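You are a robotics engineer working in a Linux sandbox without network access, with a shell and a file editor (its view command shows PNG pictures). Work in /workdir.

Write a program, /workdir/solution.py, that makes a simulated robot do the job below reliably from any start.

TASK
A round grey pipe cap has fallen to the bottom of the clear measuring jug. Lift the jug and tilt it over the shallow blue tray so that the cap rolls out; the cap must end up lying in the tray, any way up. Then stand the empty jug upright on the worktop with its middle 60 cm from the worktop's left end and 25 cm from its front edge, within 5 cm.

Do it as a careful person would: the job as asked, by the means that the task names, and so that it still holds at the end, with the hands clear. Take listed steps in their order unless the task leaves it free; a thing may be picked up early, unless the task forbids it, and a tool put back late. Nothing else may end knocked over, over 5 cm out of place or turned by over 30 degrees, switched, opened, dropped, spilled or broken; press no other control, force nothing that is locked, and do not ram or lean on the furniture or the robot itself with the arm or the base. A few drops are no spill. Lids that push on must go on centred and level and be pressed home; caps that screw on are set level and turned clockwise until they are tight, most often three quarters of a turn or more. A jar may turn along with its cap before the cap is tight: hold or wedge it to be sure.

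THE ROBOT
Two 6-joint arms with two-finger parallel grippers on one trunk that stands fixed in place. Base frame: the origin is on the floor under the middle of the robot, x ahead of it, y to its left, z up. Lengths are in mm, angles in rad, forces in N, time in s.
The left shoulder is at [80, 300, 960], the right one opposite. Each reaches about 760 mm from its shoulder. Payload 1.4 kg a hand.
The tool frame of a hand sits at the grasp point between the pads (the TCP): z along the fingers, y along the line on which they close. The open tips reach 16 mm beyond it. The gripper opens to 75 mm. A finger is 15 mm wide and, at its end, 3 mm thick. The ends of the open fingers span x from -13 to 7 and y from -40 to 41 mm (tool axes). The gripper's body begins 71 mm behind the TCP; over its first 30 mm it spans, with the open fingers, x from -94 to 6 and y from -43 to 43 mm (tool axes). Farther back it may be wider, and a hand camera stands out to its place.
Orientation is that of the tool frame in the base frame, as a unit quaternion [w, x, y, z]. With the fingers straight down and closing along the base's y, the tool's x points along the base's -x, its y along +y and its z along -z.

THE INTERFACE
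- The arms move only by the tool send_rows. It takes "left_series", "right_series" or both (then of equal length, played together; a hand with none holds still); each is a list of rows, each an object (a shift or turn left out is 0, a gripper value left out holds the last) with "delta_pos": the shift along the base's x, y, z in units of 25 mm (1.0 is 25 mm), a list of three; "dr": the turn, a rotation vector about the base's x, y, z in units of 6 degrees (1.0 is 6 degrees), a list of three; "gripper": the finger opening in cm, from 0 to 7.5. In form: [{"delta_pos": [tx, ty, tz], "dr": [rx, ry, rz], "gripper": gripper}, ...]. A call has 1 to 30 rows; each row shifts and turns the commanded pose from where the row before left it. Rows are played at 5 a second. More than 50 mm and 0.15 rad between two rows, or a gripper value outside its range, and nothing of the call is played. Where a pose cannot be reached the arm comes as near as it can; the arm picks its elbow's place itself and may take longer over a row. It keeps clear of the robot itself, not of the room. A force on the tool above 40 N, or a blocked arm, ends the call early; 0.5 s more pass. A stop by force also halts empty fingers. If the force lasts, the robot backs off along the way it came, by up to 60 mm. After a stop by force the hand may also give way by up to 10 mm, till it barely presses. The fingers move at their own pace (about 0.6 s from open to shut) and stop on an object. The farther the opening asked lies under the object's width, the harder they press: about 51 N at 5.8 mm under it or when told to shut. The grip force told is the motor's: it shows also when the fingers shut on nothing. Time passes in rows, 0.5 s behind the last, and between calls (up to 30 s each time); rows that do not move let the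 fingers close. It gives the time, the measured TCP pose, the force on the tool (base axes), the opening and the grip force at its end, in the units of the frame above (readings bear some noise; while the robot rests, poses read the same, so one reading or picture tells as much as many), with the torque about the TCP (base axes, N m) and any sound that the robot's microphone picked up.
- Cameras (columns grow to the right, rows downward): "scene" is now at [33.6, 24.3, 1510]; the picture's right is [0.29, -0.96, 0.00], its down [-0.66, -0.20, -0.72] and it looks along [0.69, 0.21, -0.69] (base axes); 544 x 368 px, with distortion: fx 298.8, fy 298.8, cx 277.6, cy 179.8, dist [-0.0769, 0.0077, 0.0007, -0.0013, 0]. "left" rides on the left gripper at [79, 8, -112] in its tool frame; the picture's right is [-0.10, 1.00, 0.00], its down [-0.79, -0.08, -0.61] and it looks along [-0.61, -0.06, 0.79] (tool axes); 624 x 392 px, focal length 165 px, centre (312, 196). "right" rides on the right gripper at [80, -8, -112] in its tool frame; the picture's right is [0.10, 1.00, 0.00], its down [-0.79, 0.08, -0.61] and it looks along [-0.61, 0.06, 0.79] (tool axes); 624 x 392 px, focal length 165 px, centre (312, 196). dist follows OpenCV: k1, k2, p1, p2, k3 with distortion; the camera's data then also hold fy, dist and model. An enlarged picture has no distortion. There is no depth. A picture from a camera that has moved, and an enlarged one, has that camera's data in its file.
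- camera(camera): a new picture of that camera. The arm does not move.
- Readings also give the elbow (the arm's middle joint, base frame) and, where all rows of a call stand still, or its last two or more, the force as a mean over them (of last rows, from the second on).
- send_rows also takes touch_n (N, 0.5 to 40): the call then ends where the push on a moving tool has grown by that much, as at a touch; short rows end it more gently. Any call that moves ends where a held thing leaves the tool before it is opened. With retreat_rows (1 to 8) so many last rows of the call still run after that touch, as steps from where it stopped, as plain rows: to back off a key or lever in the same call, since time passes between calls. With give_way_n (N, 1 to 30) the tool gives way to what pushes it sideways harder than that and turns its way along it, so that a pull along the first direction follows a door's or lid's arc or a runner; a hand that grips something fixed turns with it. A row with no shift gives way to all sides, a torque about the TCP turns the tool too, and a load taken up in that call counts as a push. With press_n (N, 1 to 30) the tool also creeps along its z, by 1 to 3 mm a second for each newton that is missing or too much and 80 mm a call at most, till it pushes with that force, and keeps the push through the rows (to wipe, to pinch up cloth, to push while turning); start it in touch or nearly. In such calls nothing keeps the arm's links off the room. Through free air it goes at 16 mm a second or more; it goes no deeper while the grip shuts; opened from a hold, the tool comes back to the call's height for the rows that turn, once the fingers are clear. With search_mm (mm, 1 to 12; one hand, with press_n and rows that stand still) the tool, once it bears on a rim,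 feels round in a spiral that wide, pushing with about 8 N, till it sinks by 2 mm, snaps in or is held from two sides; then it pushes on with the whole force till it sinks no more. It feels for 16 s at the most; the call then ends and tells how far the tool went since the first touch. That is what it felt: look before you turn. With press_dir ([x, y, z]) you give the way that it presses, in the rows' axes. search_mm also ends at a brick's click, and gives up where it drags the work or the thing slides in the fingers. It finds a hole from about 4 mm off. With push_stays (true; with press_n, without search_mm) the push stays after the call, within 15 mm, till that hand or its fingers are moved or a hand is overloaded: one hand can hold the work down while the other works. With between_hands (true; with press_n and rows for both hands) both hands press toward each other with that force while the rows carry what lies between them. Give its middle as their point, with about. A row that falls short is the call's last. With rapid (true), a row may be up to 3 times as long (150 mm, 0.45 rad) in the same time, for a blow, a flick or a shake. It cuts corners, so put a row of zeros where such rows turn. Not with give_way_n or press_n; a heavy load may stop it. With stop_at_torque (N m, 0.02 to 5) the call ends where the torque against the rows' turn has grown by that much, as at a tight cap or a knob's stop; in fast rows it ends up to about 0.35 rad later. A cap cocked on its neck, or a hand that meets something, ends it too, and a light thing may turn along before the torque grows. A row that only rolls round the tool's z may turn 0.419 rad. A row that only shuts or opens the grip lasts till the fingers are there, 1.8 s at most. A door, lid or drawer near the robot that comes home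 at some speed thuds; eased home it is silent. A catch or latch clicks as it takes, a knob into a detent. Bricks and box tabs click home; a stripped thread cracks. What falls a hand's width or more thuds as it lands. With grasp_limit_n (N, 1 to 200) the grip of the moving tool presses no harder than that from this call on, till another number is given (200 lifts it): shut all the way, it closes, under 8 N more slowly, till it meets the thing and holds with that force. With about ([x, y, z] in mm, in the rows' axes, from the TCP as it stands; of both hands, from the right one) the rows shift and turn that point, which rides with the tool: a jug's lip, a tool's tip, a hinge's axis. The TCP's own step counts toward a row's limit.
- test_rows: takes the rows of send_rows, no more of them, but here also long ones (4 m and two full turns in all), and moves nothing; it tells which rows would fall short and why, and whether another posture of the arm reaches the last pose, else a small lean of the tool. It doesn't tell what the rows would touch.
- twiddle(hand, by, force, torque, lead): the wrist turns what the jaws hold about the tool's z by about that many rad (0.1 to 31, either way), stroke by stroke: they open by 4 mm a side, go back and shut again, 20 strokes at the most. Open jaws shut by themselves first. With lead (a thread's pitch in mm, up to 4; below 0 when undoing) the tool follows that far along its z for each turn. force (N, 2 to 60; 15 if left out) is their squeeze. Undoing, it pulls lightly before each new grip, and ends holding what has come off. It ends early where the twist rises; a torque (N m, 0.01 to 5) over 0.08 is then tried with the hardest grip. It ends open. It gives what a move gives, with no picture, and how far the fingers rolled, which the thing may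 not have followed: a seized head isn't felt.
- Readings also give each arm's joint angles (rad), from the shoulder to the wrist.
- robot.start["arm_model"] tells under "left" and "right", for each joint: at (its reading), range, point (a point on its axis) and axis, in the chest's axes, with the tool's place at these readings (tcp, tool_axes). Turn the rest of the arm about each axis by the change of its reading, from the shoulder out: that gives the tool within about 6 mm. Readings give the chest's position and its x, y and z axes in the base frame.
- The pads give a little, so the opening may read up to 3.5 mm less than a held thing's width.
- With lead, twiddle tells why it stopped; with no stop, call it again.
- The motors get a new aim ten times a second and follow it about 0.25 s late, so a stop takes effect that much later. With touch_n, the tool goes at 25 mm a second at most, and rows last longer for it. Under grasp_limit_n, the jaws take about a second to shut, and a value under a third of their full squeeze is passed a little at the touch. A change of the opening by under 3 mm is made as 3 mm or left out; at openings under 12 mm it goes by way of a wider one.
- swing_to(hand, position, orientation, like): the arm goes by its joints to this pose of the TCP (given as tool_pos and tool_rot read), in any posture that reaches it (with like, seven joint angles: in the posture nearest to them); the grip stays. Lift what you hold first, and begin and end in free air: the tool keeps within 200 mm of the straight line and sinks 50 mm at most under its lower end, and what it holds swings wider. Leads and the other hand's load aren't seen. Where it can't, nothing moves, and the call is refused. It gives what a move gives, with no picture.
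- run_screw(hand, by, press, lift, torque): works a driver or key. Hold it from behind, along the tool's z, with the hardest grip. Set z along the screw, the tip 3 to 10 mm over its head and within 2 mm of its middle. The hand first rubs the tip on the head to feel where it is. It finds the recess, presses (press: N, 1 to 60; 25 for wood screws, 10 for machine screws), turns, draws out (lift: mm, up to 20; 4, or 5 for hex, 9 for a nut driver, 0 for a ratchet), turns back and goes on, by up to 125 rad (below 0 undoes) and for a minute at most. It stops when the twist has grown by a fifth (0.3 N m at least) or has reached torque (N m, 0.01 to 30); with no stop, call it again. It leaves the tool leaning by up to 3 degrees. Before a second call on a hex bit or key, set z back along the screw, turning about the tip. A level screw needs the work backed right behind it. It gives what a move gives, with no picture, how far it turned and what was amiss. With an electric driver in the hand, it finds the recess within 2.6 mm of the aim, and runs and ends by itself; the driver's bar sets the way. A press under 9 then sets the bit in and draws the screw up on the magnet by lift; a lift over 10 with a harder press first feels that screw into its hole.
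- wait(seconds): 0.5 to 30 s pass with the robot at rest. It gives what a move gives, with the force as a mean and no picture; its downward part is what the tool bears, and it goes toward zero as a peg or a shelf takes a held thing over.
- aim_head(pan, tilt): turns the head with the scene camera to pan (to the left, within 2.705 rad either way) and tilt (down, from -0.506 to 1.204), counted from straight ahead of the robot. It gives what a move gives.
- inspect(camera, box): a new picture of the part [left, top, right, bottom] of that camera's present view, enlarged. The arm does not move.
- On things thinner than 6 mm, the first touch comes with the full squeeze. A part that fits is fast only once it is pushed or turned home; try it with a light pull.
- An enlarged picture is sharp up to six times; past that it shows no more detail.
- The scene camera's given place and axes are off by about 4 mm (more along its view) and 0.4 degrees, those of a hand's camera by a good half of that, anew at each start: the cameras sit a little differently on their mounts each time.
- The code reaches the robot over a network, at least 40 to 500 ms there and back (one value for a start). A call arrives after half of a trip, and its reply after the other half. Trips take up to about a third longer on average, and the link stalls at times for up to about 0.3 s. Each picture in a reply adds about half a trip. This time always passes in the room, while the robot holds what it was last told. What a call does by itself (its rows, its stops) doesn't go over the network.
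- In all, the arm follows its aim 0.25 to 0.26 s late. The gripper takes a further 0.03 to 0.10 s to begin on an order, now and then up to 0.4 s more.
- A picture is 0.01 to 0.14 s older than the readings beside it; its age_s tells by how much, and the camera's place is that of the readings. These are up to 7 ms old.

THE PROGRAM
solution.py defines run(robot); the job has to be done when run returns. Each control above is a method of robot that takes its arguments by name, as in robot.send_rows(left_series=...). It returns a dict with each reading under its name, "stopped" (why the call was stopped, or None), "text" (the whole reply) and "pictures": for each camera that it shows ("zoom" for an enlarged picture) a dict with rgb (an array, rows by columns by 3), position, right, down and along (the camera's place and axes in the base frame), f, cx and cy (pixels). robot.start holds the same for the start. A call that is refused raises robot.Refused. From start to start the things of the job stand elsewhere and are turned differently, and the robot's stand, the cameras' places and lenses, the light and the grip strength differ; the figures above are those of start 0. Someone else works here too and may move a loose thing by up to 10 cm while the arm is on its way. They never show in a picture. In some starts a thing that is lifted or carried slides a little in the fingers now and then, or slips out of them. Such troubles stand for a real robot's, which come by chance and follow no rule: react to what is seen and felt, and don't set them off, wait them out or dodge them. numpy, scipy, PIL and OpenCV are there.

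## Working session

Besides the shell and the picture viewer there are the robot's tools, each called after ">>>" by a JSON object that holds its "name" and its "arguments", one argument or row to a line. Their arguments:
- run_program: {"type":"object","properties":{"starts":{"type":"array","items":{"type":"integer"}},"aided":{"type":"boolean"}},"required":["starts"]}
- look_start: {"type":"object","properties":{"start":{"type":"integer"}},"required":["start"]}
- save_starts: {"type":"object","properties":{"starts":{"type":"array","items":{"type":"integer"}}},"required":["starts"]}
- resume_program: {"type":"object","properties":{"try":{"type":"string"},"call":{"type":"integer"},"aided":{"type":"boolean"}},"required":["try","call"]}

Start 0 reads:
time: 0.0
left_tool_pos: [307.1, 302.3, 885.0]
left_tool_rot: [0.004, -0.001, 1.0, 0.003]
left_ft_force: [0.0, -0.2, 0.0]
left_torque: [-0.02, -0.01, -0.01]
left_gripper_width: 74.9
left_gripper_force: 0.1
left_joint angles: [-0.005, 0.136, 0.0, 2.065, 0.934, 1.576, -0.003]
left_elbow: [116.0, 300.0, 1222.1]
right_tool_pos: [306.6, -299.0, 884.2]
right_tool_rot: [0.002, -0.002, 1.0, 0.003]
right_ft_force: [-0.4, -1.2, 0.2]
right_torque: [0.01, 0.04, 0.02]
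right_gripper_width: 74.9
right_gripper_force: 0.0
right_joint angles: [0.0, 0.14, 0.0, 2.065, 0.934, 1.564, -0.003]
right_elbow: [116.9, -300.0, 1221.0]
chest position: [-0.0, 0.1, 960.0]
chest axes: [[1.0, 0.0, 0.0], [0.0, 1.0, 0.0], [0.0, 0.0, 1.0]]
head pan, tilt: [0.297, 0.763]
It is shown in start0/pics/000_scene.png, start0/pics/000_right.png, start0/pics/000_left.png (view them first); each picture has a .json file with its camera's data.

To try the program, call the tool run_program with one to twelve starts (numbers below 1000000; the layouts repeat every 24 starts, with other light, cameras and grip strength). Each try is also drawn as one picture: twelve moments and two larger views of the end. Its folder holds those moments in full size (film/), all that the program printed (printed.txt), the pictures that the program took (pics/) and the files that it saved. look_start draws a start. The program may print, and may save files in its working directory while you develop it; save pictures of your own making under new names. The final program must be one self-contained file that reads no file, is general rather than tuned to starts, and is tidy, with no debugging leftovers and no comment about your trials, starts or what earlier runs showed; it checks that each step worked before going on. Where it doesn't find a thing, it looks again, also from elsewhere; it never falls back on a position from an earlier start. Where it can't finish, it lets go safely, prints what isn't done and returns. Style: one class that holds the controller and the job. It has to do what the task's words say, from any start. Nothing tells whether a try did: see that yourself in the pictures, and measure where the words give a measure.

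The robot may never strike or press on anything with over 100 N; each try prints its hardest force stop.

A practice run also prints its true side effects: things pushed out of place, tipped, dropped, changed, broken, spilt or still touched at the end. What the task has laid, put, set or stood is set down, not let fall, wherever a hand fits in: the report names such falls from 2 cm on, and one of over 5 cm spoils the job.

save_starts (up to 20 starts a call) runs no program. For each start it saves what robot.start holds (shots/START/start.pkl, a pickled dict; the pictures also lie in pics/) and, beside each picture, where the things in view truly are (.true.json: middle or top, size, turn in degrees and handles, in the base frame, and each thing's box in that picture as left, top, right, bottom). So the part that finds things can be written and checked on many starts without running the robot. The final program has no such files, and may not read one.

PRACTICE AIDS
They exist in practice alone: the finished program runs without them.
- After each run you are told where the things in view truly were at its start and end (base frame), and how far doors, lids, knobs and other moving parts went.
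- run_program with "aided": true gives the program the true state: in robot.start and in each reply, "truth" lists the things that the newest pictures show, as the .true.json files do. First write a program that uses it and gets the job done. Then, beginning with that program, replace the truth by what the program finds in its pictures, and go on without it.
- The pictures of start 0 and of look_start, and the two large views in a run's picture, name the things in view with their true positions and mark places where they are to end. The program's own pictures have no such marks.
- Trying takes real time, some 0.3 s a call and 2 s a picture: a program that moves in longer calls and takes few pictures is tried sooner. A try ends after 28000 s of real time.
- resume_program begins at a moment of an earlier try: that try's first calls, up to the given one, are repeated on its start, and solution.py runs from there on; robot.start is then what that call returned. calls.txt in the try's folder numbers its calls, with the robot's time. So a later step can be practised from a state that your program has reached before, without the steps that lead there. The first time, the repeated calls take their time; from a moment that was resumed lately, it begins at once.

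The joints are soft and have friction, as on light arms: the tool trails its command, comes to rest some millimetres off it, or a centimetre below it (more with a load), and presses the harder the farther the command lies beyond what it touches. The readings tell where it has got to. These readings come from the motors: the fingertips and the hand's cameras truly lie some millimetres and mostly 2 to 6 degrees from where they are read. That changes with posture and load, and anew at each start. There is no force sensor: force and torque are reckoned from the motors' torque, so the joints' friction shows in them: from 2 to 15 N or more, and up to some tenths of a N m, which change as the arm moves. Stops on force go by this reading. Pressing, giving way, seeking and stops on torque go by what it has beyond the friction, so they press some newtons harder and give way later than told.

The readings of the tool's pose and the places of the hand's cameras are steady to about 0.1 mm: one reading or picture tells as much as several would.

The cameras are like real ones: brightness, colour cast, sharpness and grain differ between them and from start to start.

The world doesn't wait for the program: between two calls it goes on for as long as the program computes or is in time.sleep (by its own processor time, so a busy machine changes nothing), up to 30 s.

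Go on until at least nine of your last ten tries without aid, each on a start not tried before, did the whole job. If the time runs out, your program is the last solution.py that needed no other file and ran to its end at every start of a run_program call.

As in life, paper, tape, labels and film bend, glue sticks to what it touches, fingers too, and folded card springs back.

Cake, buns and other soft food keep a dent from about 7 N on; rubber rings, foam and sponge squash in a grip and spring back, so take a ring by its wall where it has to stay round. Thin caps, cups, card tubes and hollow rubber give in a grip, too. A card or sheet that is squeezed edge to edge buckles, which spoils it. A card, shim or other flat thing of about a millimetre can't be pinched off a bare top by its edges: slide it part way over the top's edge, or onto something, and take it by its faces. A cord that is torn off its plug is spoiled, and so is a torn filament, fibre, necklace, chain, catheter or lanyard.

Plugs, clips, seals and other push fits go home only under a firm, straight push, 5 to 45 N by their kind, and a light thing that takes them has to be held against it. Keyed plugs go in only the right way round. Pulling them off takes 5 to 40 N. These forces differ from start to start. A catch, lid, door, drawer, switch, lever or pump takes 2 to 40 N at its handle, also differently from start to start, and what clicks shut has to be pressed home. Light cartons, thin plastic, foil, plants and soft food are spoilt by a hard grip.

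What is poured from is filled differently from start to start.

```bash
cd /workdir && ls -laR . | head -50 && cat start0/pics/*.json && nproc && python3 -c "import cv2, scipy, numpy; print(cv2.__version__, scipy.__version__, numpy.__version__)"
```

```text
.:
total 16
drwxr-xr-x  4 agent agent 4096 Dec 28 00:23 .
drwxr-xr-x 22 root  root  4096 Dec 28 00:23 ..
drwxr-xr-x  2 agent agent 4096 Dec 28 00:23 pics
drwxr-xr-x  3 agent agent 4096 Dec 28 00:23 start0

./pics:
total 8
drwxr-xr-x 2 agent agent 4096 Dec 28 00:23 .
drwxr-xr-x 4 agent agent 4096 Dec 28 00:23 ..

./start0:
total 12
drwxr-xr-x 3 agent agent 4096 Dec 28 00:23 .
drwxr-xr-x 4 agent agent 4096 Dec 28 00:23 ..
drwxr-xr-x 2 agent agent 4096 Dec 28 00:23 pics

./start0/pics:
total 908
drwxr-xr-x 2 agent agent   4096 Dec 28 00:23 .
drwxr-xr-x 3 agent agent   4096 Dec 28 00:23 ..
-rw-r--r-- 1 agent agent    196 Jan  1  1970 000_left.json
-rw-r--r-- 1 agent agent 347718 Jan  1  1970 000_left.png
-rw-r--r-- 1 agent agent    196 Jan  1  1970 000_right.json
-rw-r--r-- 1 agent agent 276612 Jan  1  1970 000_right.png
-rw-r--r-- 1 agent agent    272 Jan  1  1970 000_scene.json
-rw-r--r-- 1 agent agent 280224 Jan  1  1970 000_scene.png
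{"position": [226.8, 310.0, 996.8], "right": [0.0954, 0.9954, 0.0061], "down": [0.7823, -0.0787, 0.6178], "along": [0.6155, -0.0542, -0.7863], "f": 164.9, "cx": 312.0, "cy": 196.0, "age_s": 0.108}{"position": [227.9, -307.9, 996.0], "right": [-0.1018, 0.9948, 0.0066], "down": [0.7847, 0.0762, 0.6153], "along": [0.6116, 0.0678, -0.7883], "f": 164.9, "cx": 312.0, "cy": 196.0, "age_s": 0.115}{"position": [33.6, 24.3, 1510.0], "right": [0.2922, -0.9564, 0.0], "down": [-0.6608, -0.2019, -0.7229], "along": [0.6913, 0.2112, -0.691], "f": 298.8, "cx": 277.6, "cy": 179.8, "fy": 298.8, "dist": [-0.0769, 0.0077, 0.0007, -0.0013, 0], "model": "radial", "age_s": 0.102}2
4.12.0 1.16.1 2.3.5
```

View /workdir/start0/pics/000_scene.png

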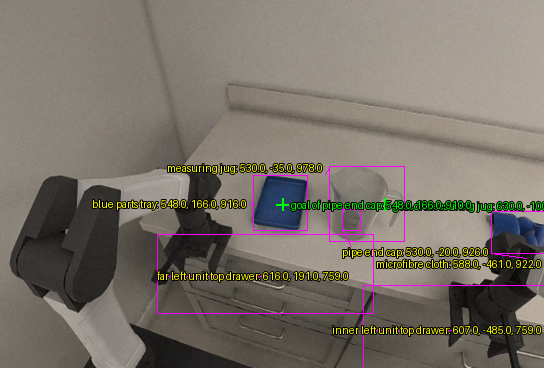

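View /workdir/start0/pics/000_right.png

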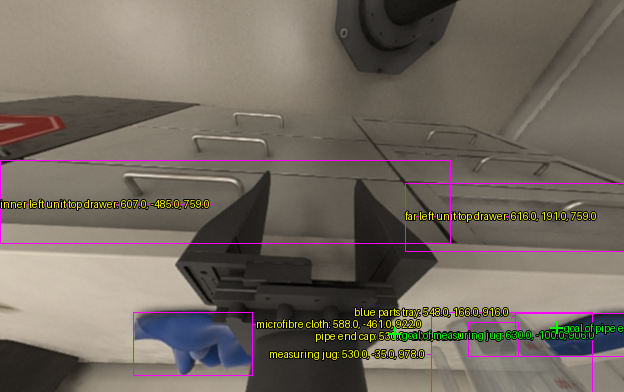

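View /workdir/start0/pics/000_left.png

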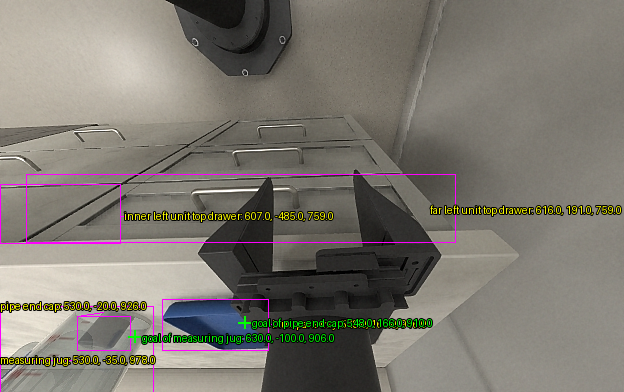

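>>> {"name": "save_starts", "arguments": {
  "starts": [0,1,2,3,4,5,6,7,8,9,10,11,12,13,14,15,16,17,18,19]
}}

```text
shots/0: start.pkl, pics/000_scene.true.json, pics/000_right.true.json, pics/000_left.true.json
shots/1: start.pkl, pics/000_scene.true.json, pics/000_right.true.json, pics/000_left.true.json
shots/2: start.pkl, pics/000_scene.true.json, pics/000_right.true.json, pics/000_left.true.json
shots/3: start.pkl, pics/000_scene.true.json, pics/000_right.true.json, pics/000_left.true.json
shots/4: start.pkl, pics/000_scene.true.json, pics/000_right.true.json, pics/000_left.true.json
shots/5: start.pkl, pics/000_scene.true.json, pics/000_right.true.json, pics/000_left.true.json
shots/6: start.pkl, pics/000_scene.true.json, pics/000_right.true.json, pics/000_left.true.json
shots/7: start.pkl, pics/000_scene.true.json, pics/000_right.true.json, pics/000_left.true.json
shots/8: start.pkl, pics/000_scene.true.json, pics/000_right.true.json, pics/000_left.true.json
shots/9: start.pkl, pics/000_scene.true.json, pics/000_right.true.json, pics/000_left.true.json
shots/10: start.pkl, pics/000_scene.true.json, pics/000_right.true.json, pics/000_left.true.json
shots/11: start.pkl, pics/000_scene.true.json, pics/000_right.true.json, pics/000_left.true.json
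shots/12: start.pkl, pics/000_scene.true.json, pics/000_right.true.json, pics/000_left.true.json
shots/13: start.pkl, pics/000_scene.true.json, pics/000_right.true.json, pics/000_left.true.json
shots/14: start.pkl, pics/000_scene.true.json, pics/000_right.true.json, pics/000_left.true.json
shots/15: start.pkl, pics/000_scene.true.json, pics/000_right.true.json, pics/000_left.true.json
shots/16: start.pkl, pics/000_scene.true.json, pics/000_right.true.json, pics/000_left.true.json
shots/17: start.pkl, pics/000_scene.true.json, pics/000_right.true.json, pics/000_left.true.json
shots/18: start.pkl, pics/000_scene.true.json, pics/000_right.true.json, pics/000_left.true.json
shots/19: start.pkl, pics/000_scene.true.json, pics/000_right.true.json, pics/000_left.true.json
```

>>> {"name": "save_starts", "arguments": {
  "starts": [20,21,22,23]
}}

```text
shots/20: start.pkl, pics/000_scene.true.json, pics/000_right.true.json, pics/000_left.true.json
shots/21: start.pkl, pics/000_scene.true.json, pics/000_right.true.json, pics/000_left.true.json
shots/22: start.pkl, pics/000_scene.true.json, pics/000_right.true.json, pics/000_left.true.json
shots/23: start.pkl, pics/000_scene.true.json, pics/000_right.true.json, pics/000_left.true.json
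```

```bash
cd /workdir && ls shots/0 shots/0/pics && cat shots/0/pics/000_scene.true.json && python3 -c "
import pickle
s=pickle.load(open('shots/0/start.pkl','rb'))
for k,v in s.items():
    if k=='pictures':
        for c,p in v.items(): print(c,{a:(b if a!='rgb' else b.shape) for a,b in p.items()})
    else: print(k,v)
"
```

```text
shots/0:
pics
start.pkl

shots/0/pics:
000_left.json
000_left.png
000_left.true.json
000_right.json
000_right.png
000_right.true.json
000_scene.json
000_scene.png
000_scene.true.json
{"time_s": 0.0, "things": [{"name": "measuring jug", "centre": [530.0, -35.0, 978.0], "size": [173.0, 120.0, 145.0], "yaw": -90.0, "tilt": 0, "foot_top_z": [906.0, 1051.0], "handles": [[530.0, -115.0, 986.0]], "box": [329, 166, 404, 241]}, {"name": "blue parts tray", "centre": [548.0, 166.0, 916.0], "size": [170.0, 120.0, 20.0], "yaw": 5.0, "tilt": 0, "foot_top_z": [906.0, 926.0], "box": [253, 175, 307, 230]}, {"name": "long worktop", "top": [640.0, -250.0, 906.0], "size": [1200.0, 400.0], "yaw": -90.0}, {"name": "pipe end cap", "centre": [530.0, -20.0, 926.0], "size": [42.0, 42.0, 32.0], "yaw": -90.0, "tilt": 0, "foot_top_z": [910.0, 942.0], "box": [342, 209, 360, 230]}, {"name": "parts tray", "top": [548.0, 166.0, 910.0], "size": [164.0, 114.0], "yaw": 5.0}, {"name": "microfibre cloth", "centre": [588.0, -461.0, 922.0], "corners": [[606.0, -581.0, 922.0], [648.0, -378.0, 931.0], [531.0, -375.0, 917.0], [535.0, -545.0, 914.0]], "top_z": 960.0, "own_corners": [[632.0, -389.0, 909.0], [670.0, -484.0, 913.0], [606.0, -581.0, 922.0], [578.0, -415.0, 931.0]], "lies_open": 0.43, "box": [491, 211, 561, 253]}, {"name": "far left unit top drawer", "centre": [616.0, 191.0, 759.0], "handles": [[369.0, 192.0, 791.0]], "moves": "slides", "axis": [-1.0, 0.0, 0.0], "now":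 0.0, "shut_open": [0.0, 420.0], "box": [157, 234, 373, 313]}, {"name": "inner left unit top drawer", "centre": [607.0, -485.0, 759.0], "handles": [[362.0, -484.0, 791.0]], "moves": "slides", "axis": [-1.0, 0.0, 0.0], "now": 0.0, "shut_open": [0.0, 420.0], "box": [363, 285, 558, 375]}]}stopped None
text time: 0.0
left_tool_pos: [307.1, 302.3, 885.0]
left_tool_rot: [0.004, -0.001, 1.0, 0.003]
left_ft_force: [0.0, -0.2, 0.0]
left_torque: [-0.02, -0.01, -0.01]
left_gripper_width: 74.9
left_gripper_force: 0.1
left_joint angles: [-0.005, 0.136, 0.0, 2.065, 0.934, 1.576, -0.003]
left_elbow: [116.0, 300.0, 1222.1]
right_tool_pos: [306.6, -299.0, 884.2]
right_tool_rot: [0.002, -0.002, 1.0, 0.003]
right_ft_force: [-0.4, -1.2, 0.2]
right_torque: [0.01, 0.04, 0.02]
right_gripper_width: 74.9
right_gripper_force: 0.0
right_joint angles: [0.0, 0.14, 0.0, 2.065, 0.934, 1.564, -0.003]
right_elbow: [116.9, -300.0, 1221.0]
chest position: [-0.0, 0.1, 960.0]
chest axes: [[1.0, 0.0, 0.0], [0.0, 1.0, 0.0], [0.0, 0.0, 1.0]]
head pan, tilt: [0.297, 0.763]
time 0.0
left_tool_pos [307.1, 302.3, 885.0]
left_tool_rot [0.004, -0.001, 1.0, 0.003]
left_ft_force [0.0, -0.2, 0.0]
left_torque [-0.02, -0.01, -0.01]
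left_gripper_width 74.9
left_gripper_force 0.1
left_joint angles [-0.005, 0.136, 0.0, 2.065, 0.934, 1.576, -0.003]
left_elbow [116.0, 300.0, 1222.1]
right_tool_pos [306.6, -299.0, 884.2]
right_tool_rot [0.002, -0.002, 1.0, 0.003]
right_ft_force [-0.4, -1.2, 0.2]
right_torque [0.01, 0.04, 0.02]
right_gripper_width 74.9
right_gripper_force 0.0
right_joint angles [0.0, 0.14, 0.0, 2.065, 0.934, 1.564, -0.003]
right_elbow [116.9, -300.0, 1221.0]
chest position [-0.0, 0.1, 960.0]
chest axes [[1.0, 0.0, 0.0], [0.0, 1.0, 0.0], [0.0, 0.0, 1.0]]
head pan, tilt [0.297, 0.763]
scene {'position': array([  33.6,   24.3, 1510. ]), 'right': array([ 0.2922, -0.9564,  0.    ]), 'down': array([-0.6608, -0.2019, -0.7229]), 'along': array([ 0.6913,  0.2112, -0.691 ]), 'f': 298.8, 'cx': 277.6, 'cy': 179.8, 'fy': 298.8, 'dist': array([-0.0769,  0.0077,  0.0007, -0.0013,  0.    ]), 'model': 'radial', 'age_s': 0.102, 'rgb': (368, 544, 3)}
right {'position': array([ 227.9, -307.9,  996. ]), 'right': array([-0.1018,  0.9948,  0.0066]), 'down': array([0.7847, 0.0762, 0.6153]), 'along': array([ 0.6116,  0.0678, -0.7883]), 'f': 164.9, 'cx': 312.0, 'cy': 196.0, 'age_s': 0.115, 'rgb': (392, 624, 3)}
left {'position': array([226.8, 310. , 996.8]), 'right': array([0.0954, 0.9954, 0.0061]), 'down': array([ 0.7823, -0.0787,  0.6178]), 'along': array([ 0.6155, -0.0542, -0.7863]), 'f': 164.9, 'cx': 312.0, 'cy': 196.0, 'age_s': 0.108, 'rgb': (392, 624, 3)}
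arm_model {'left': {'at': [-0.00524, 0.13614, 0.0, 2.06438, 0.93305, 1.57568, -0.00419], 'range': [[-2.58309, 3.01942], [-1.53589, 2.05949], [0.0, 0.0], [0.03491, 3.05433], [-1.53589, 1.53589], [0.03491, 3.10669], [-2.05949, 2.05949]], 'point': [[60.0, 300.0, -40.9], [80.0, 300.1, 0.0], [80.0, 300.1, 0.0], [115.8, 300.3, 261.6], [349.2, 301.5, 165.8], [389.3, 301.7, 92.1], [350.1, 301.7, 56.5]], 'axis': [[0.0, 0.0, -1.0], [-0.0052, 1.0, 0.0], [0.0, 0.0, 0.0], [-0.0052, 1.0, 0.0], [-0.0052, 1.0, 0.0], [1.0, 0.0052, 0.0081], [-0.008, -0.0049, 1.0]], 'slides': [False, False, False, False, False, False, False], 'tcp': [307.1, 302.3, -74.9], 'tool_axes': [[-1.0, -0.0009, -0.0081], [-0.001, 1.0, 0.0049], [0.008, 0.0049, -1.0]]}, 'right': {'at': [-0.00017, 0.13963, 0.0, 2.06525, 0.93288, 1.56434, -0.00332], 'range': [[-2.58309, 3.01942], [-1.53589, 2.05949], [0.0, 0.0], [0.03491, 3.05433], [-1.53589, 1.53589], [0.03491, 3.10669], [-2.05949, 2.05949]], 'point': [[60.0, -300.0, -40.9], [80.0, -300.0, 0.0], [80.0, -300.0, 0.0], [116.7, -300.0, 261.4], [349.7, -300.0, 164.6], [389.4, -300.1, 90.8], [350.1, -299.8, 55.3]], 'axis': [[0.0, 0.0, 1.0], [0.0002, 1.0, 0.0], [0.0, 0.0, 0.0], [0.0002, 1.0, 0.0], [0.0002, 1.0, 0.0], [-1.0, 0.0002, -0.0038], [0.0038, 0.0065, -1.0]], 'slides': [False, False, False, False, False, False, False], 'tcp': [306.6, -299.1, -75.8], 'tool_axes': [[-1.0, -0.0031, -0.0038], [-0.0031, 1.0, 0.0065], [0.0038, 0.0065, -1.0]]}}
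```

```bash
cd /workdir && python3 -c "
from PIL import Image, ImageDraw
import pickle
for g in range(2):
    W=Image.new('RGB',(544*3,368*4))
    for i in range(12):
        s=pickle.load(open(f'shots/{g*12+i}/start.pkl','rb'))
        im=Image.fromarray(s['pictures']['scene']['rgb']); ImageDraw.Draw(im).text((5,5),str(g*12+i)+str(im.size),fill='red')
        W.paste(im,((i%3)*544,(i//3)*368))
    W.save(f'/tmp/m{g}.png')
"
```

```text
(no output)
```

View /tmp/m0.png

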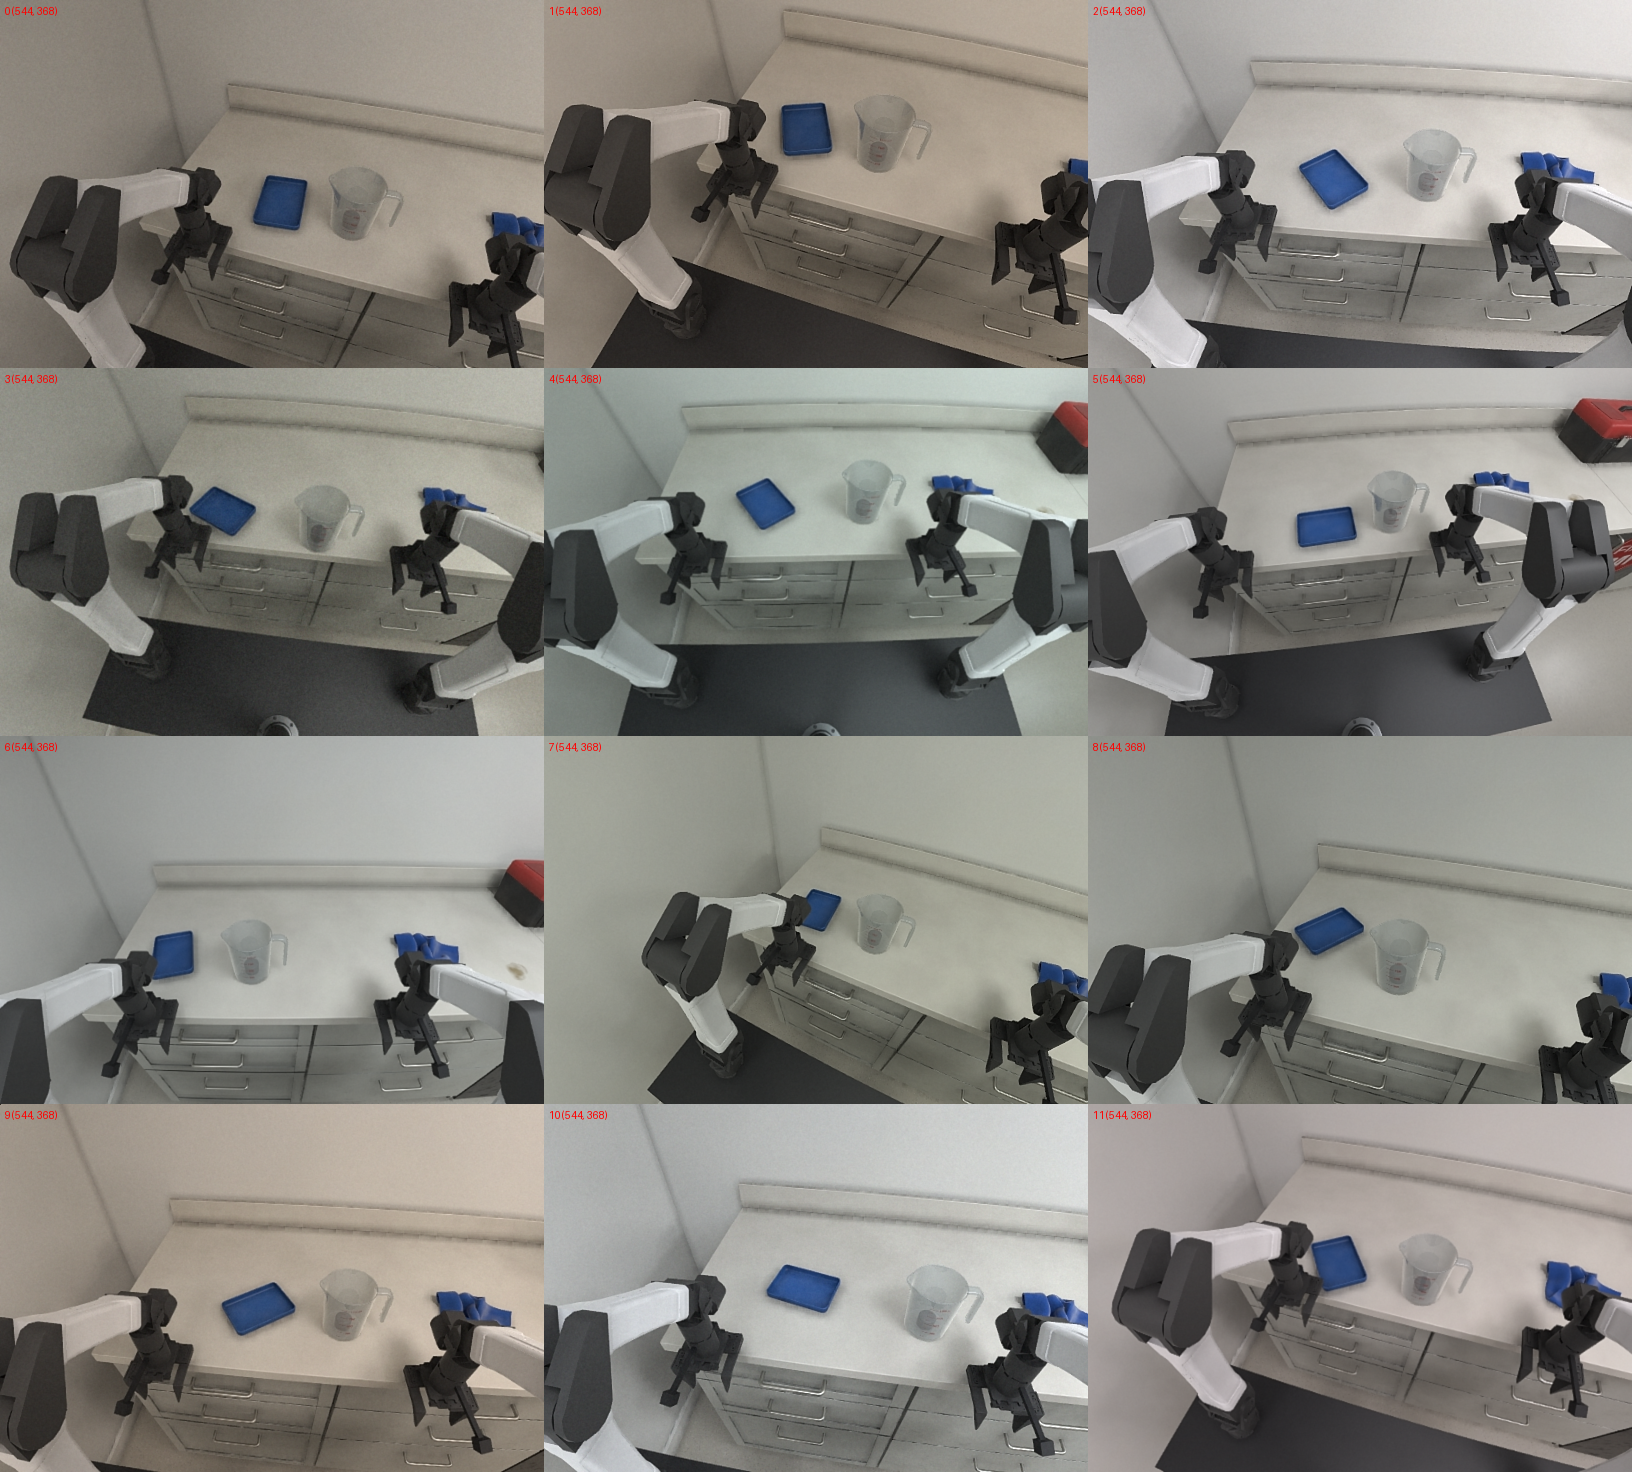

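View /tmp/m1.png

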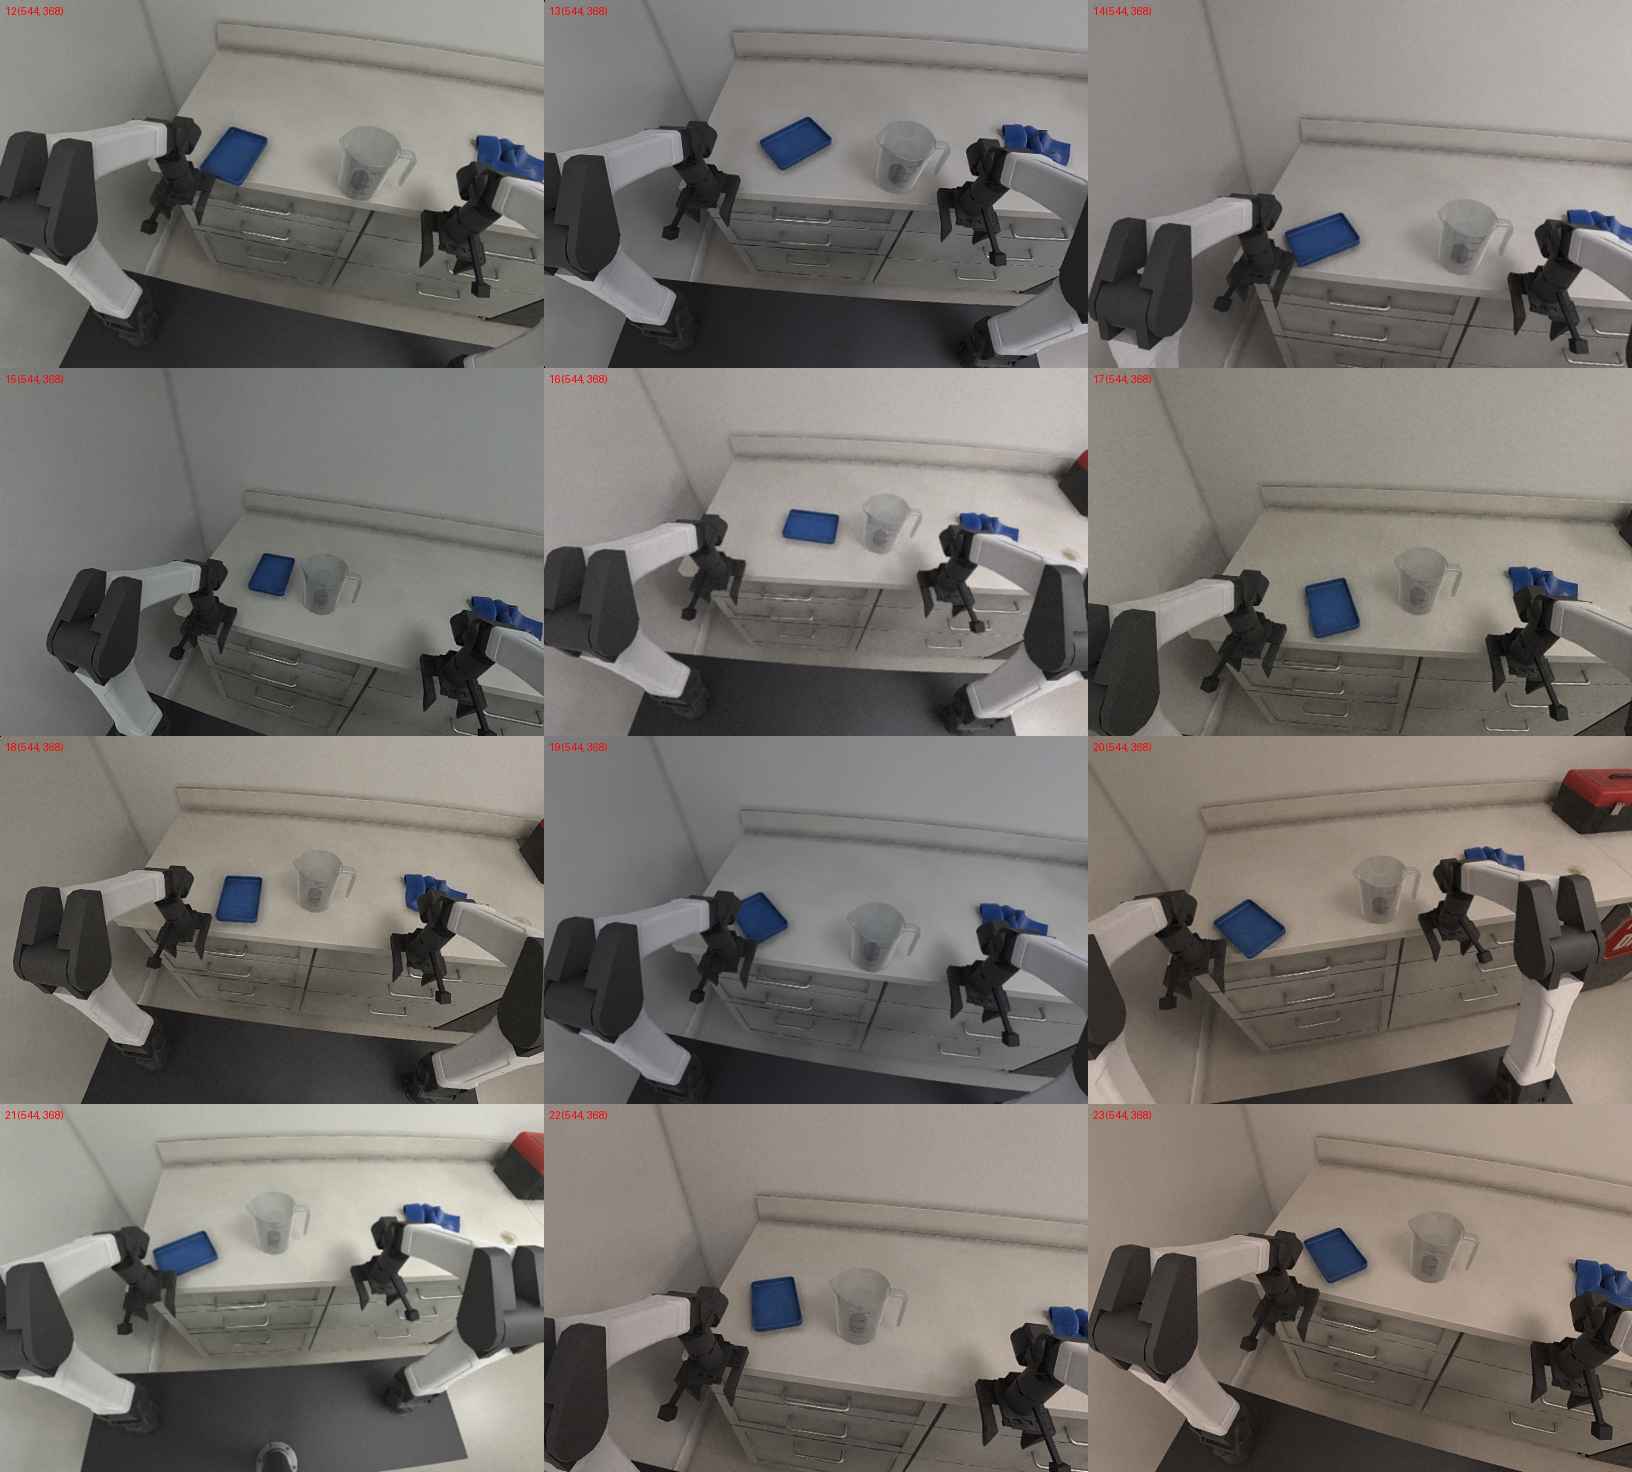

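```bash
cd /workdir && python3 -c "
import json,pickle
for i in range(24):
    s=pickle.load(open(f'shots/{i}/start.pkl','rb'))
    th={}
    for c in ['left','right','scene']:
        for t in json.load(open(f'shots/{i}/pics/000_{c}.true.json'))['things']: th[t['name']]=t
    print(i, 'L',s['left_tool_pos'],'R',s['right_tool_pos'],'head',s['head pan, tilt'],s['chest position'], s['pictures']['scene']['f'],s['pictures']['left']['f'])
    for n,t in th.items():
        if 'drawer' in n or n=='parts tray': continue
        print('    ',n,t.get('centre',t.get('top')),t.get('size'),t.get('yaw'),t.get('handles',''),t.get('foot_top_z',''))
"
```

```text
0 L [307.1, 302.3, 885.0] R [306.6, -299.0, 884.2] head [0.297, 0.763] [-0.0, 0.1, 960.0] 298.8 164.9
     measuring jug [530.0, -35.0, 978.0] [173.0, 120.0, 145.0] -90.0 [[530.0, -115.0, 986.0]] [906.0, 1051.0]
     blue parts tray [548.0, 166.0, 916.0] [170.0, 120.0, 20.0] 5.0  [906.0, 926.0]
     long worktop [640.0, -250.0, 906.0] [1200.0, 400.0] -90.0  
     pipe end cap [530.0, -20.0, 926.0] [42.0, 42.0, 32.0] -90.0  [910.0, 942.0]
     microfibre cloth [588.0, -461.0, 922.0] None None  
1 L [305.8, 302.6, 885.1] R [306.9, -297.8, 884.3] head [0.304, 0.956] [-0.0, 0.4, 960.0] 309.0 164.9
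     measuring jug [530.0, 21.0, 978.0] [173.0, 120.0, 145.0] -90.0 [[530.0, -59.0, 986.0]] [906.0, 1051.0]
     blue parts tray [560.0, 232.0, 916.0] [170.0, 120.0, 20.0] -157.0  [906.0, 926.0]
     long worktop [640.0, -300.0, 906.0] [1200.0, 400.0] -90.0  
     pipe end cap [530.0, 36.0, 926.0] [42.0, 42.0, 32.0] -90.0  [910.0, 942.0]
     microfibre cloth [588.0, -511.0, 922.0] None None  
2 L [308.3, 300.9, 885.2] R [306.4, -302.2, 884.7] head [0.084, 0.859] [0.0, -0.1, 960.1] 294.4 164.9
     measuring jug [530.0, -122.0, 978.0] [173.0, 120.0, 145.0] -90.0 [[530.0, -202.0, 986.0]] [906.0, 1051.0]
     blue parts tray [533.0, 137.0, 916.0] [170.0, 120.0, 20.0] 40.0  [906.0, 926.0]
     pipe end cap [530.0, -107.0, 926.0] [42.0, 42.0, 32.0] -90.0  [910.0, 942.0]
     microfibre cloth [588.0, -461.0, 922.0] None None  
3 L [307.4, 299.4, 885.4] R [307.2, -301.9, 884.5] head [0.126, 1.012] [0.2, -0.0, 959.9] 252.6 164.9
     measuring jug [435.0, -65.0, 978.0] [173.0, 120.0, 145.0] -90.0 [[435.0, -145.0, 986.0]] [906.0, 1051.0]
     blue parts tray [492.0, 235.0, 916.0] [170.0, 120.0, 20.0] -115.0  [906.0, 926.0]
     long worktop [640.0, -250.0, 906.0] [1200.0, 400.0] -90.0  
     pipe end cap [435.0, -50.0, 926.0] [42.0, 42.0, 32.0] -90.0  [910.0, 942.0]
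     microfibre cloth [588.0, -461.0, 922.0] None None  
4 L [306.5, 300.1, 886.0] R [306.7, -302.4, 884.6] head [-0.03, 1.0] [-0.1, -0.0, 960.0] 257.1 164.9
     measuring jug [530.0, -153.0, 978.0] [173.0, 120.0, 145.0] -90.0 [[530.0, -233.0, 986.0]] [906.0, 1051.0]
     blue parts tray [563.0, 155.0, 916.0] [170.0, 120.0, 20.0] 35.0  [906.0, 926.0]
     long worktop [640.0, -250.0, 906.0] [1200.0, 400.0] -90.0  
     pipe end cap [530.0, -138.0, 926.0] [42.0, 42.0, 32.0] -90.0  [910.0, 942.0]
     microfibre cloth [588.0, -461.0, 922.0] None None  
5 L [307.3, 301.1, 884.7] R [309.1, -302.2, 885.3] head [-0.129, 0.99] [0.1, -0.1, 960.0] 245.3 164.9
     measuring jug [498.0, -165.0, 978.0] [173.0, 120.0, 145.0] -90.0 [[498.0, -245.0, 986.0]] [906.0, 1051.0]
     blue parts tray [490.0, 45.0, 916.0] [170.0, 120.0, 20.0] 94.0  [906.0, 926.0]
     long worktop [640.0, -350.0, 906.0] [1200.0, 400.0] -90.0  
     pipe end cap [498.0, -150.0, 926.0] [42.0, 42.0, 32.0] -90.0  [910.0, 942.0]
     microfibre cloth [588.0, -561.0, 922.0] None None  
6 L [305.4, 299.9, 884.3] R [305.2, -299.3, 884.4] head [-0.005, 0.691] [0.0, 0.1, 960.0] 267.7 164.9
     measuring jug [530.0, 56.0, 978.0] [173.0, 120.0, 145.0] -90.0 [[530.0, -24.0, 986.0]] [906.0, 1051.0]
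     blue parts tray [585.0, 316.0, 916.0] [170.0, 120.0, 20.0] -166.0  [906.0, 926.0]
     long worktop [640.0, -250.0, 906.0] [1200.0, 400.0] -90.0  
     pipe end cap [530.0, 71.0, 926.0] [42.0, 42.0, 32.0] -90.0  [910.0, 942.0]
     microfibre cloth [588.0, -461.0, 922.0] None None  
7 L [305.9, 298.2, 885.4] R [306.9, -299.9, 884.6] head [0.456, 0.799] [0.0, -0.1, 959.9] 245.8 164.9
     measuring jug [530.0, 87.0, 978.0] [173.0, 120.0, 145.0] -90.0 [[530.0, 7.0, 986.0]] [906.0, 1051.0]
     blue parts tray [572.0, 320.0, 916.0] [170.0, 120.0, 20.0] 3.0  [906.0, 926.0]
     long worktop [640.0, -250.0, 906.0] [1200.0, 400.0] -90.0  
     pipe end cap [530.0, 102.0, 926.0] [42.0, 42.0, 32.0] -90.0  [910.0, 942.0]
     microfibre cloth [588.0, -461.0, 922.0] None None  
8 L [306.7, 302.2, 885.2] R [306.2, -298.8, 884.4] head [0.262, 0.696] [0.2, -0.1, 960.1] 311.2 164.9
     measuring jug [530.0, 56.0, 978.0] [173.0, 120.0, 145.0] -90.0 [[530.0, -24.0, 986.0]] [906.0, 1051.0]
     blue parts tray [646.0, 291.0, 916.0] [170.0, 120.0, 20.0] -38.0  [906.0, 926.0]
     long worktop [640.0, -300.0, 906.0] [1200.0, 400.0] -90.0  
     pipe end cap [530.0, 71.0, 926.0] [42.0, 42.0, 32.0] -90.0  [910.0, 942.0]
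     microfibre cloth [588.0, -511.0, 922.0] None None  
9 L [307.4, 299.4, 884.4] R [306.2, -299.0, 884.3] head [0.101, 0.756] [0.2, -0.0, 960.1] 296.4 164.9
     measuring jug [530.0, -124.0, 978.0] [173.0, 120.0, 145.0] -90.0 [[530.0, -204.0, 986.0]] [906.0, 1051.0]
     blue parts tray [563.0, 114.0, 916.0] [170.0, 120.0, 20.0] -54.0  [906.0, 926.0]
     pipe end cap [530.0, -109.0, 926.0] [42.0, 42.0, 32.0] -90.0  [910.0, 942.0]
     microfibre cloth [588.0, -461.0, 922.0] None None  
10 L [306.1, 301.4, 885.7] R [308.0, -302.5, 884.6] head [0.152, 0.787] [-0.0, 0.1, 959.9] 311.0 164.9
     measuring jug [530.0, -181.0, 978.0] [173.0, 120.0, 145.0] -90.0 [[530.0, -261.0, 986.0]] [906.0, 1051.0]
     blue parts tray [600.0, 148.0, 916.0] [170.0, 120.0, 20.0] 78.0  [906.0, 926.0]
     long worktop [640.0, -300.0, 906.0] [1200.0, 400.0] -90.0  
     pipe end cap [530.0, -166.0, 926.0] [42.0, 42.0, 32.0] -90.0  [910.0, 942.0]
     microfibre cloth [588.0, -511.0, 922.0] None None  
11 L [306.7, 297.5, 885.8] R [306.4, -299.7, 884.7] head [0.295, 0.932] [0.1, 0.1, 959.9] 281.8 164.9
     measuring jug [473.0, -15.0, 978.0] [173.0, 120.0, 145.0] -90.0 [[473.0, -95.0, 986.0]] [906.0, 1051.0]
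     blue parts tray [495.0, 236.0, 916.0] [170.0, 120.0, 20.0] -146.0  [906.0, 926.0]
     long worktop [640.0, -200.0, 906.0] [1200.0, 400.0] -90.0  
     pipe end cap [473.0, 0.0, 926.0] [42.0, 42.0, 32.0] -90.0  [910.0, 942.0]
     microfibre cloth [588.0, -411.0, 922.0] None None  
12 L [305.7, 301.7, 884.7] R [306.6, -298.3, 884.3] head [0.209, 0.939] [0.0, -0.2, 960.0] 290.8 164.9
     measuring jug [477.0, -115.0, 978.0] [173.0, 120.0, 145.0] -90.0 [[477.0, -195.0, 986.0]] [906.0, 1051.0]
     blue parts tray [499.0, 227.0, 916.0] [170.0, 120.0, 20.0] -12.0  [906.0, 926.0]
     long worktop [690.0, -300.0, 906.0] [1200.0, 400.0] -90.0  
     pipe end cap [477.0, -100.0, 926.0] [42.0, 42.0, 32.0] -90.0  [910.0, 942.0]
     microfibre cloth [638.0, -511.0, 922.0] None None  
13 L [306.5, 299.5, 884.3] R [304.9, -299.7, 883.8] head [0.075, 0.967] [-0.1, 0.1, 959.9] 282.8 164.9
     measuring jug [455.0, -165.0, 978.0] [173.0, 120.0, 145.0] -90.0 [[455.0, -245.0, 986.0]] [906.0, 1051.0]
     blue parts tray [547.0, 120.0, 916.0] [170.0, 120.0, 20.0] -49.0  [906.0, 926.0]
     long worktop [640.0, -350.0, 906.0] [1200.0, 400.0] -90.0  
     pipe end cap [455.0, -150.0, 926.0] [42.0, 42.0, 32.0] -90.0  [910.0, 942.0]
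     microfibre cloth [588.0, -561.0, 922.0] None None  
14 L [397.0, 302.5, 885.6] R [397.4, -302.7, 884.3] head [0.127, 0.641] [-0.0, -0.0, 960.2] 310.3 164.9
     measuring jug [562.0, -165.0, 978.0] [173.0, 120.0, 145.0] -90.0 [[562.0, -245.0, 986.0]] [906.0, 1051.0]
     blue parts tray [575.0, 198.0, 916.0] [170.0, 120.0, 20.0] -54.0  [906.0, 926.0]
     long worktop [740.0, -350.0, 906.0] [1200.0, 400.0] -90.0  
     pipe end cap [562.0, -150.0, 926.0] [42.0, 42.0, 32.0] -90.0  [910.0, 942.0]
     microfibre cloth [688.0, -561.0, 922.0] None None  
15 L [306.4, 301.3, 884.8] R [307.1, -299.1, 884.4] head [0.286, 0.689] [0.0, 0.0, 960.2] 248.4 164.9
     measuring jug [530.0, 15.0, 978.0] [173.0, 120.0, 145.0] -90.0 [[530.0, -65.0, 986.0]] [906.0, 1051.0]
     blue parts tray [596.0, 203.0, 916.0] [170.0, 120.0, 20.0] 1.0  [906.0, 926.0]
     long worktop [640.0, -300.0, 906.0] [1200.0, 400.0] -90.0  
     pipe end cap [530.0, 30.0, 926.0] [42.0, 42.0, 32.0] -90.0  [910.0, 942.0]
     microfibre cloth [588.0, -511.0, 922.0] None None  
16 L [305.0, 301.0, 884.7] R [307.1, -300.4, 884.5] head [0.068, 0.922] [0.1, 0.0, 960.0] 243.6 164.9
     measuring jug [530.0, -158.0, 978.0] [173.0, 120.0, 145.0] -90.0 [[530.0, -238.0, 986.0]] [906.0, 1051.0]
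     blue parts tray [571.0, 74.0, 916.0] [170.0, 120.0, 20.0] -96.0  [906.0, 926.0]
     long worktop [640.0, -300.0, 906.0] [1200.0, 400.0] -90.0  
     pipe end cap [530.0, -143.0, 926.0] [42.0, 42.0, 32.0] -90.0  [910.0, 942.0]
     microfibre cloth [588.0, -511.0, 922.0] None None  
17 L [306.4, 300.6, 884.6] R [306.0, -302.0, 884.4] head [0.084, 0.71] [0.1, -0.1, 960.0] 274.3 164.9
     measuring jug [530.0, -107.0, 978.0] [173.0, 120.0, 145.0] -90.0 [[530.0, -187.0, 986.0]] [906.0, 1051.0]
     blue parts tray [486.0, 140.0, 916.0] [170.0, 120.0, 20.0] 22.0  [906.0, 926.0]
     long worktop [640.0, -250.0, 906.0] [1200.0, 400.0] -90.0  
     pipe end cap [530.0, -92.0, 926.0] [42.0, 42.0, 32.0] -90.0  [910.0, 942.0]
     microfibre cloth [588.0, -461.0, 922.0] None None  
18 L [307.3, 299.6, 885.0] R [307.1, -302.5, 884.6] head [0.127, 0.946] [-0.0, -0.2, 959.9] 252.0 164.9
     measuring jug [530.0, -53.0, 978.0] [173.0, 120.0, 145.0] -90.0 [[530.0, -133.0, 986.0]] [906.0, 1051.0]
     blue parts tray [499.0, 185.0, 916.0] [170.0, 120.0, 20.0] 3.0  [906.0, 926.0]
     long worktop [640.0, -200.0, 906.0] [1200.0, 400.0] -90.0  
     pipe end cap [530.0, -38.0, 926.0] [42.0, 42.0, 32.0] -90.0  [910.0, 942.0]
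     microfibre cloth [588.0, -411.0, 922.0] None None  
19 L [305.3, 299.9, 885.5] R [306.1, -298.6, 884.6] head [0.159, 0.845] [0.2, -0.0, 960.1] 264.8 164.9
     measuring jug [432.0, -65.0, 978.0] [173.0, 120.0, 145.0] -90.0 [[432.0, -145.0, 986.0]] [906.0, 1051.0]
     blue parts tray [509.0, 286.0, 916.0] [170.0, 120.0, 20.0] -134.0  [906.0, 926.0]
     long worktop [640.0, -250.0, 906.0] [1200.0, 400.0] -90.0  
     pipe end cap [432.0, -50.0, 926.0] [42.0, 42.0, 32.0] -90.0  [910.0, 942.0]
     microfibre cloth [588.0, -461.0, 922.0] None None  
20 L [397.8, 303.8, 886.2] R [397.7, -300.2, 885.5] head [-0.176, 0.85] [0.1, 0.2, 960.1] 289.5 164.9
     measuring jug [561.0, -165.0, 978.0] [173.0, 120.0, 145.0] -90.0 [[561.0, -245.0, 986.0]] [906.0, 1051.0]
     blue parts tray [555.0, 203.0, 916.0] [170.0, 120.0, 20.0] -141.0  [906.0, 926.0]
     long worktop [740.0, -350.0, 906.0] [1200.0, 400.0] -90.0  
     pipe end cap [561.0, -150.0, 926.0] [42.0, 42.0, 32.0] -90.0  [910.0, 942.0]
     microfibre cloth [688.0, -561.0, 922.0] None None  
21 L [306.7, 300.3, 885.3] R [306.4, -298.1, 884.3] head [-0.059, 1.028] [-0.0, 0.1, 960.2] 245.3 164.9
     measuring jug [530.0, -40.0, 978.0] [173.0, 120.0, 145.0] -90.0 [[530.0, -120.0, 986.0]] [906.0, 1051.0]
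     blue parts tray [489.0, 242.0, 916.0] [170.0, 120.0, 20.0] 115.0  [906.0, 926.0]
     long worktop [640.0, -350.0, 906.0] [1200.0, 400.0] -90.0  
     pipe end cap [530.0, -25.0, 926.0] [42.0, 42.0, 32.0] -90.0  [910.0, 942.0]
     microfibre cloth [588.0, -561.0, 922.0] None None  
22 L [306.6, 298.3, 885.5] R [306.2, -302.1, 884.2] head [0.162, 0.747] [-0.1, 0.1, 959.9] 312.3 164.9
     measuring jug [530.0, -4.0, 978.0] [173.0, 120.0, 145.0] -90.0 [[530.0, -84.0, 986.0]] [906.0, 1051.0]
     blue parts tray [573.0, 230.0, 916.0] [170.0, 120.0, 20.0] 21.0  [906.0, 926.0]
     long worktop [640.0, -350.0, 906.0] [1200.0, 400.0] -90.0  
     pipe end cap [530.0, 11.0, 926.0] [42.0, 42.0, 32.0] -90.0  [910.0, 942.0]
     microfibre cloth [588.0, -561.0, 922.0] None None  
23 L [304.2, 299.9, 884.4] R [306.7, -298.7, 884.3] head [0.278, 0.894] [-0.1, -0.0, 959.9] 296.7 164.9
     measuring jug [580.0, -5.0, 978.0] [173.0, 120.0, 145.0] -90.0 [[580.0, -85.0, 986.0]] [906.0, 1051.0]
     blue parts tray [555.0, 266.0, 916.0] [170.0, 120.0, 20.0] -134.0  [906.0, 926.0]
     long worktop [690.0, -250.0, 906.0] [1200.0, 400.0] -90.0  
     pipe end cap [580.0, 10.0, 926.0] [42.0, 42.0, 32.0] -90.0  [910.0, 942.0]
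     microfibre cloth [638.0, -461.0, 922.0] None None  
```

```bash
cd /workdir && cat > solution.py <<'EOF'
import numpy as np, pickle
def proj(p,P):
    d=np.array(P)-p['position']; x=d@p['right']/(d@p['along']); y=d@p['down']/(d@p['along'])
    return p['cx']+p['f']*x,p['cy']+p['f']*y
def run(robot):
    s=robot.start
    print(s.keys()); print(s['truth'])
    T={t['name']:t for t in s['truth']} if isinstance(s['truth'],list) else None
    p=s['pictures']['scene']
    u,v=proj(p,T['measuring jug']['centre'])
    r=robot.inspect(camera='scene',box=[int(u-55),int(v-48),int(u+55),int(v+48)])
    print({k:(v if k!='rgb' else v.shape) for k,v in r['pictures']['zoom'].items()}); print(r['text'])
    r=robot.aim_head(pan=0.0,tilt=0.8)
    print(r['text'], r['pictures'].keys())
    rows=[dict(delta_pos=[0,0,1.0]) for i in range(10)]
    r=robot.send_rows(left_series=rows,right_series=rows)
    print(r['text'], r['pictures'].keys())
    r=robot.test_rows(right_series=[dict(delta_pos=[8,0,0],dr=[10,0,0])])
    print(r)
    # left hand looks at the jug from the side
    r=robot.send_rows(left_series=[dict(delta_pos=[0,-0.6,-0.2],dr=[0,-0.8,0]) for i in range(15)])
    print(r['text'], r['pictures'].keys())
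    r=robot.camera(camera='left')
    p=r['pictures']['left']
    u,v=proj(p,T['measuring jug']['centre'])
    r=robot.inspect(camera='left',box=[int(u-70),int(v-60),int(u+70),int(v+60)])
    r=robot.camera(camera='scene')
EOF
```

```text
(no output)
```

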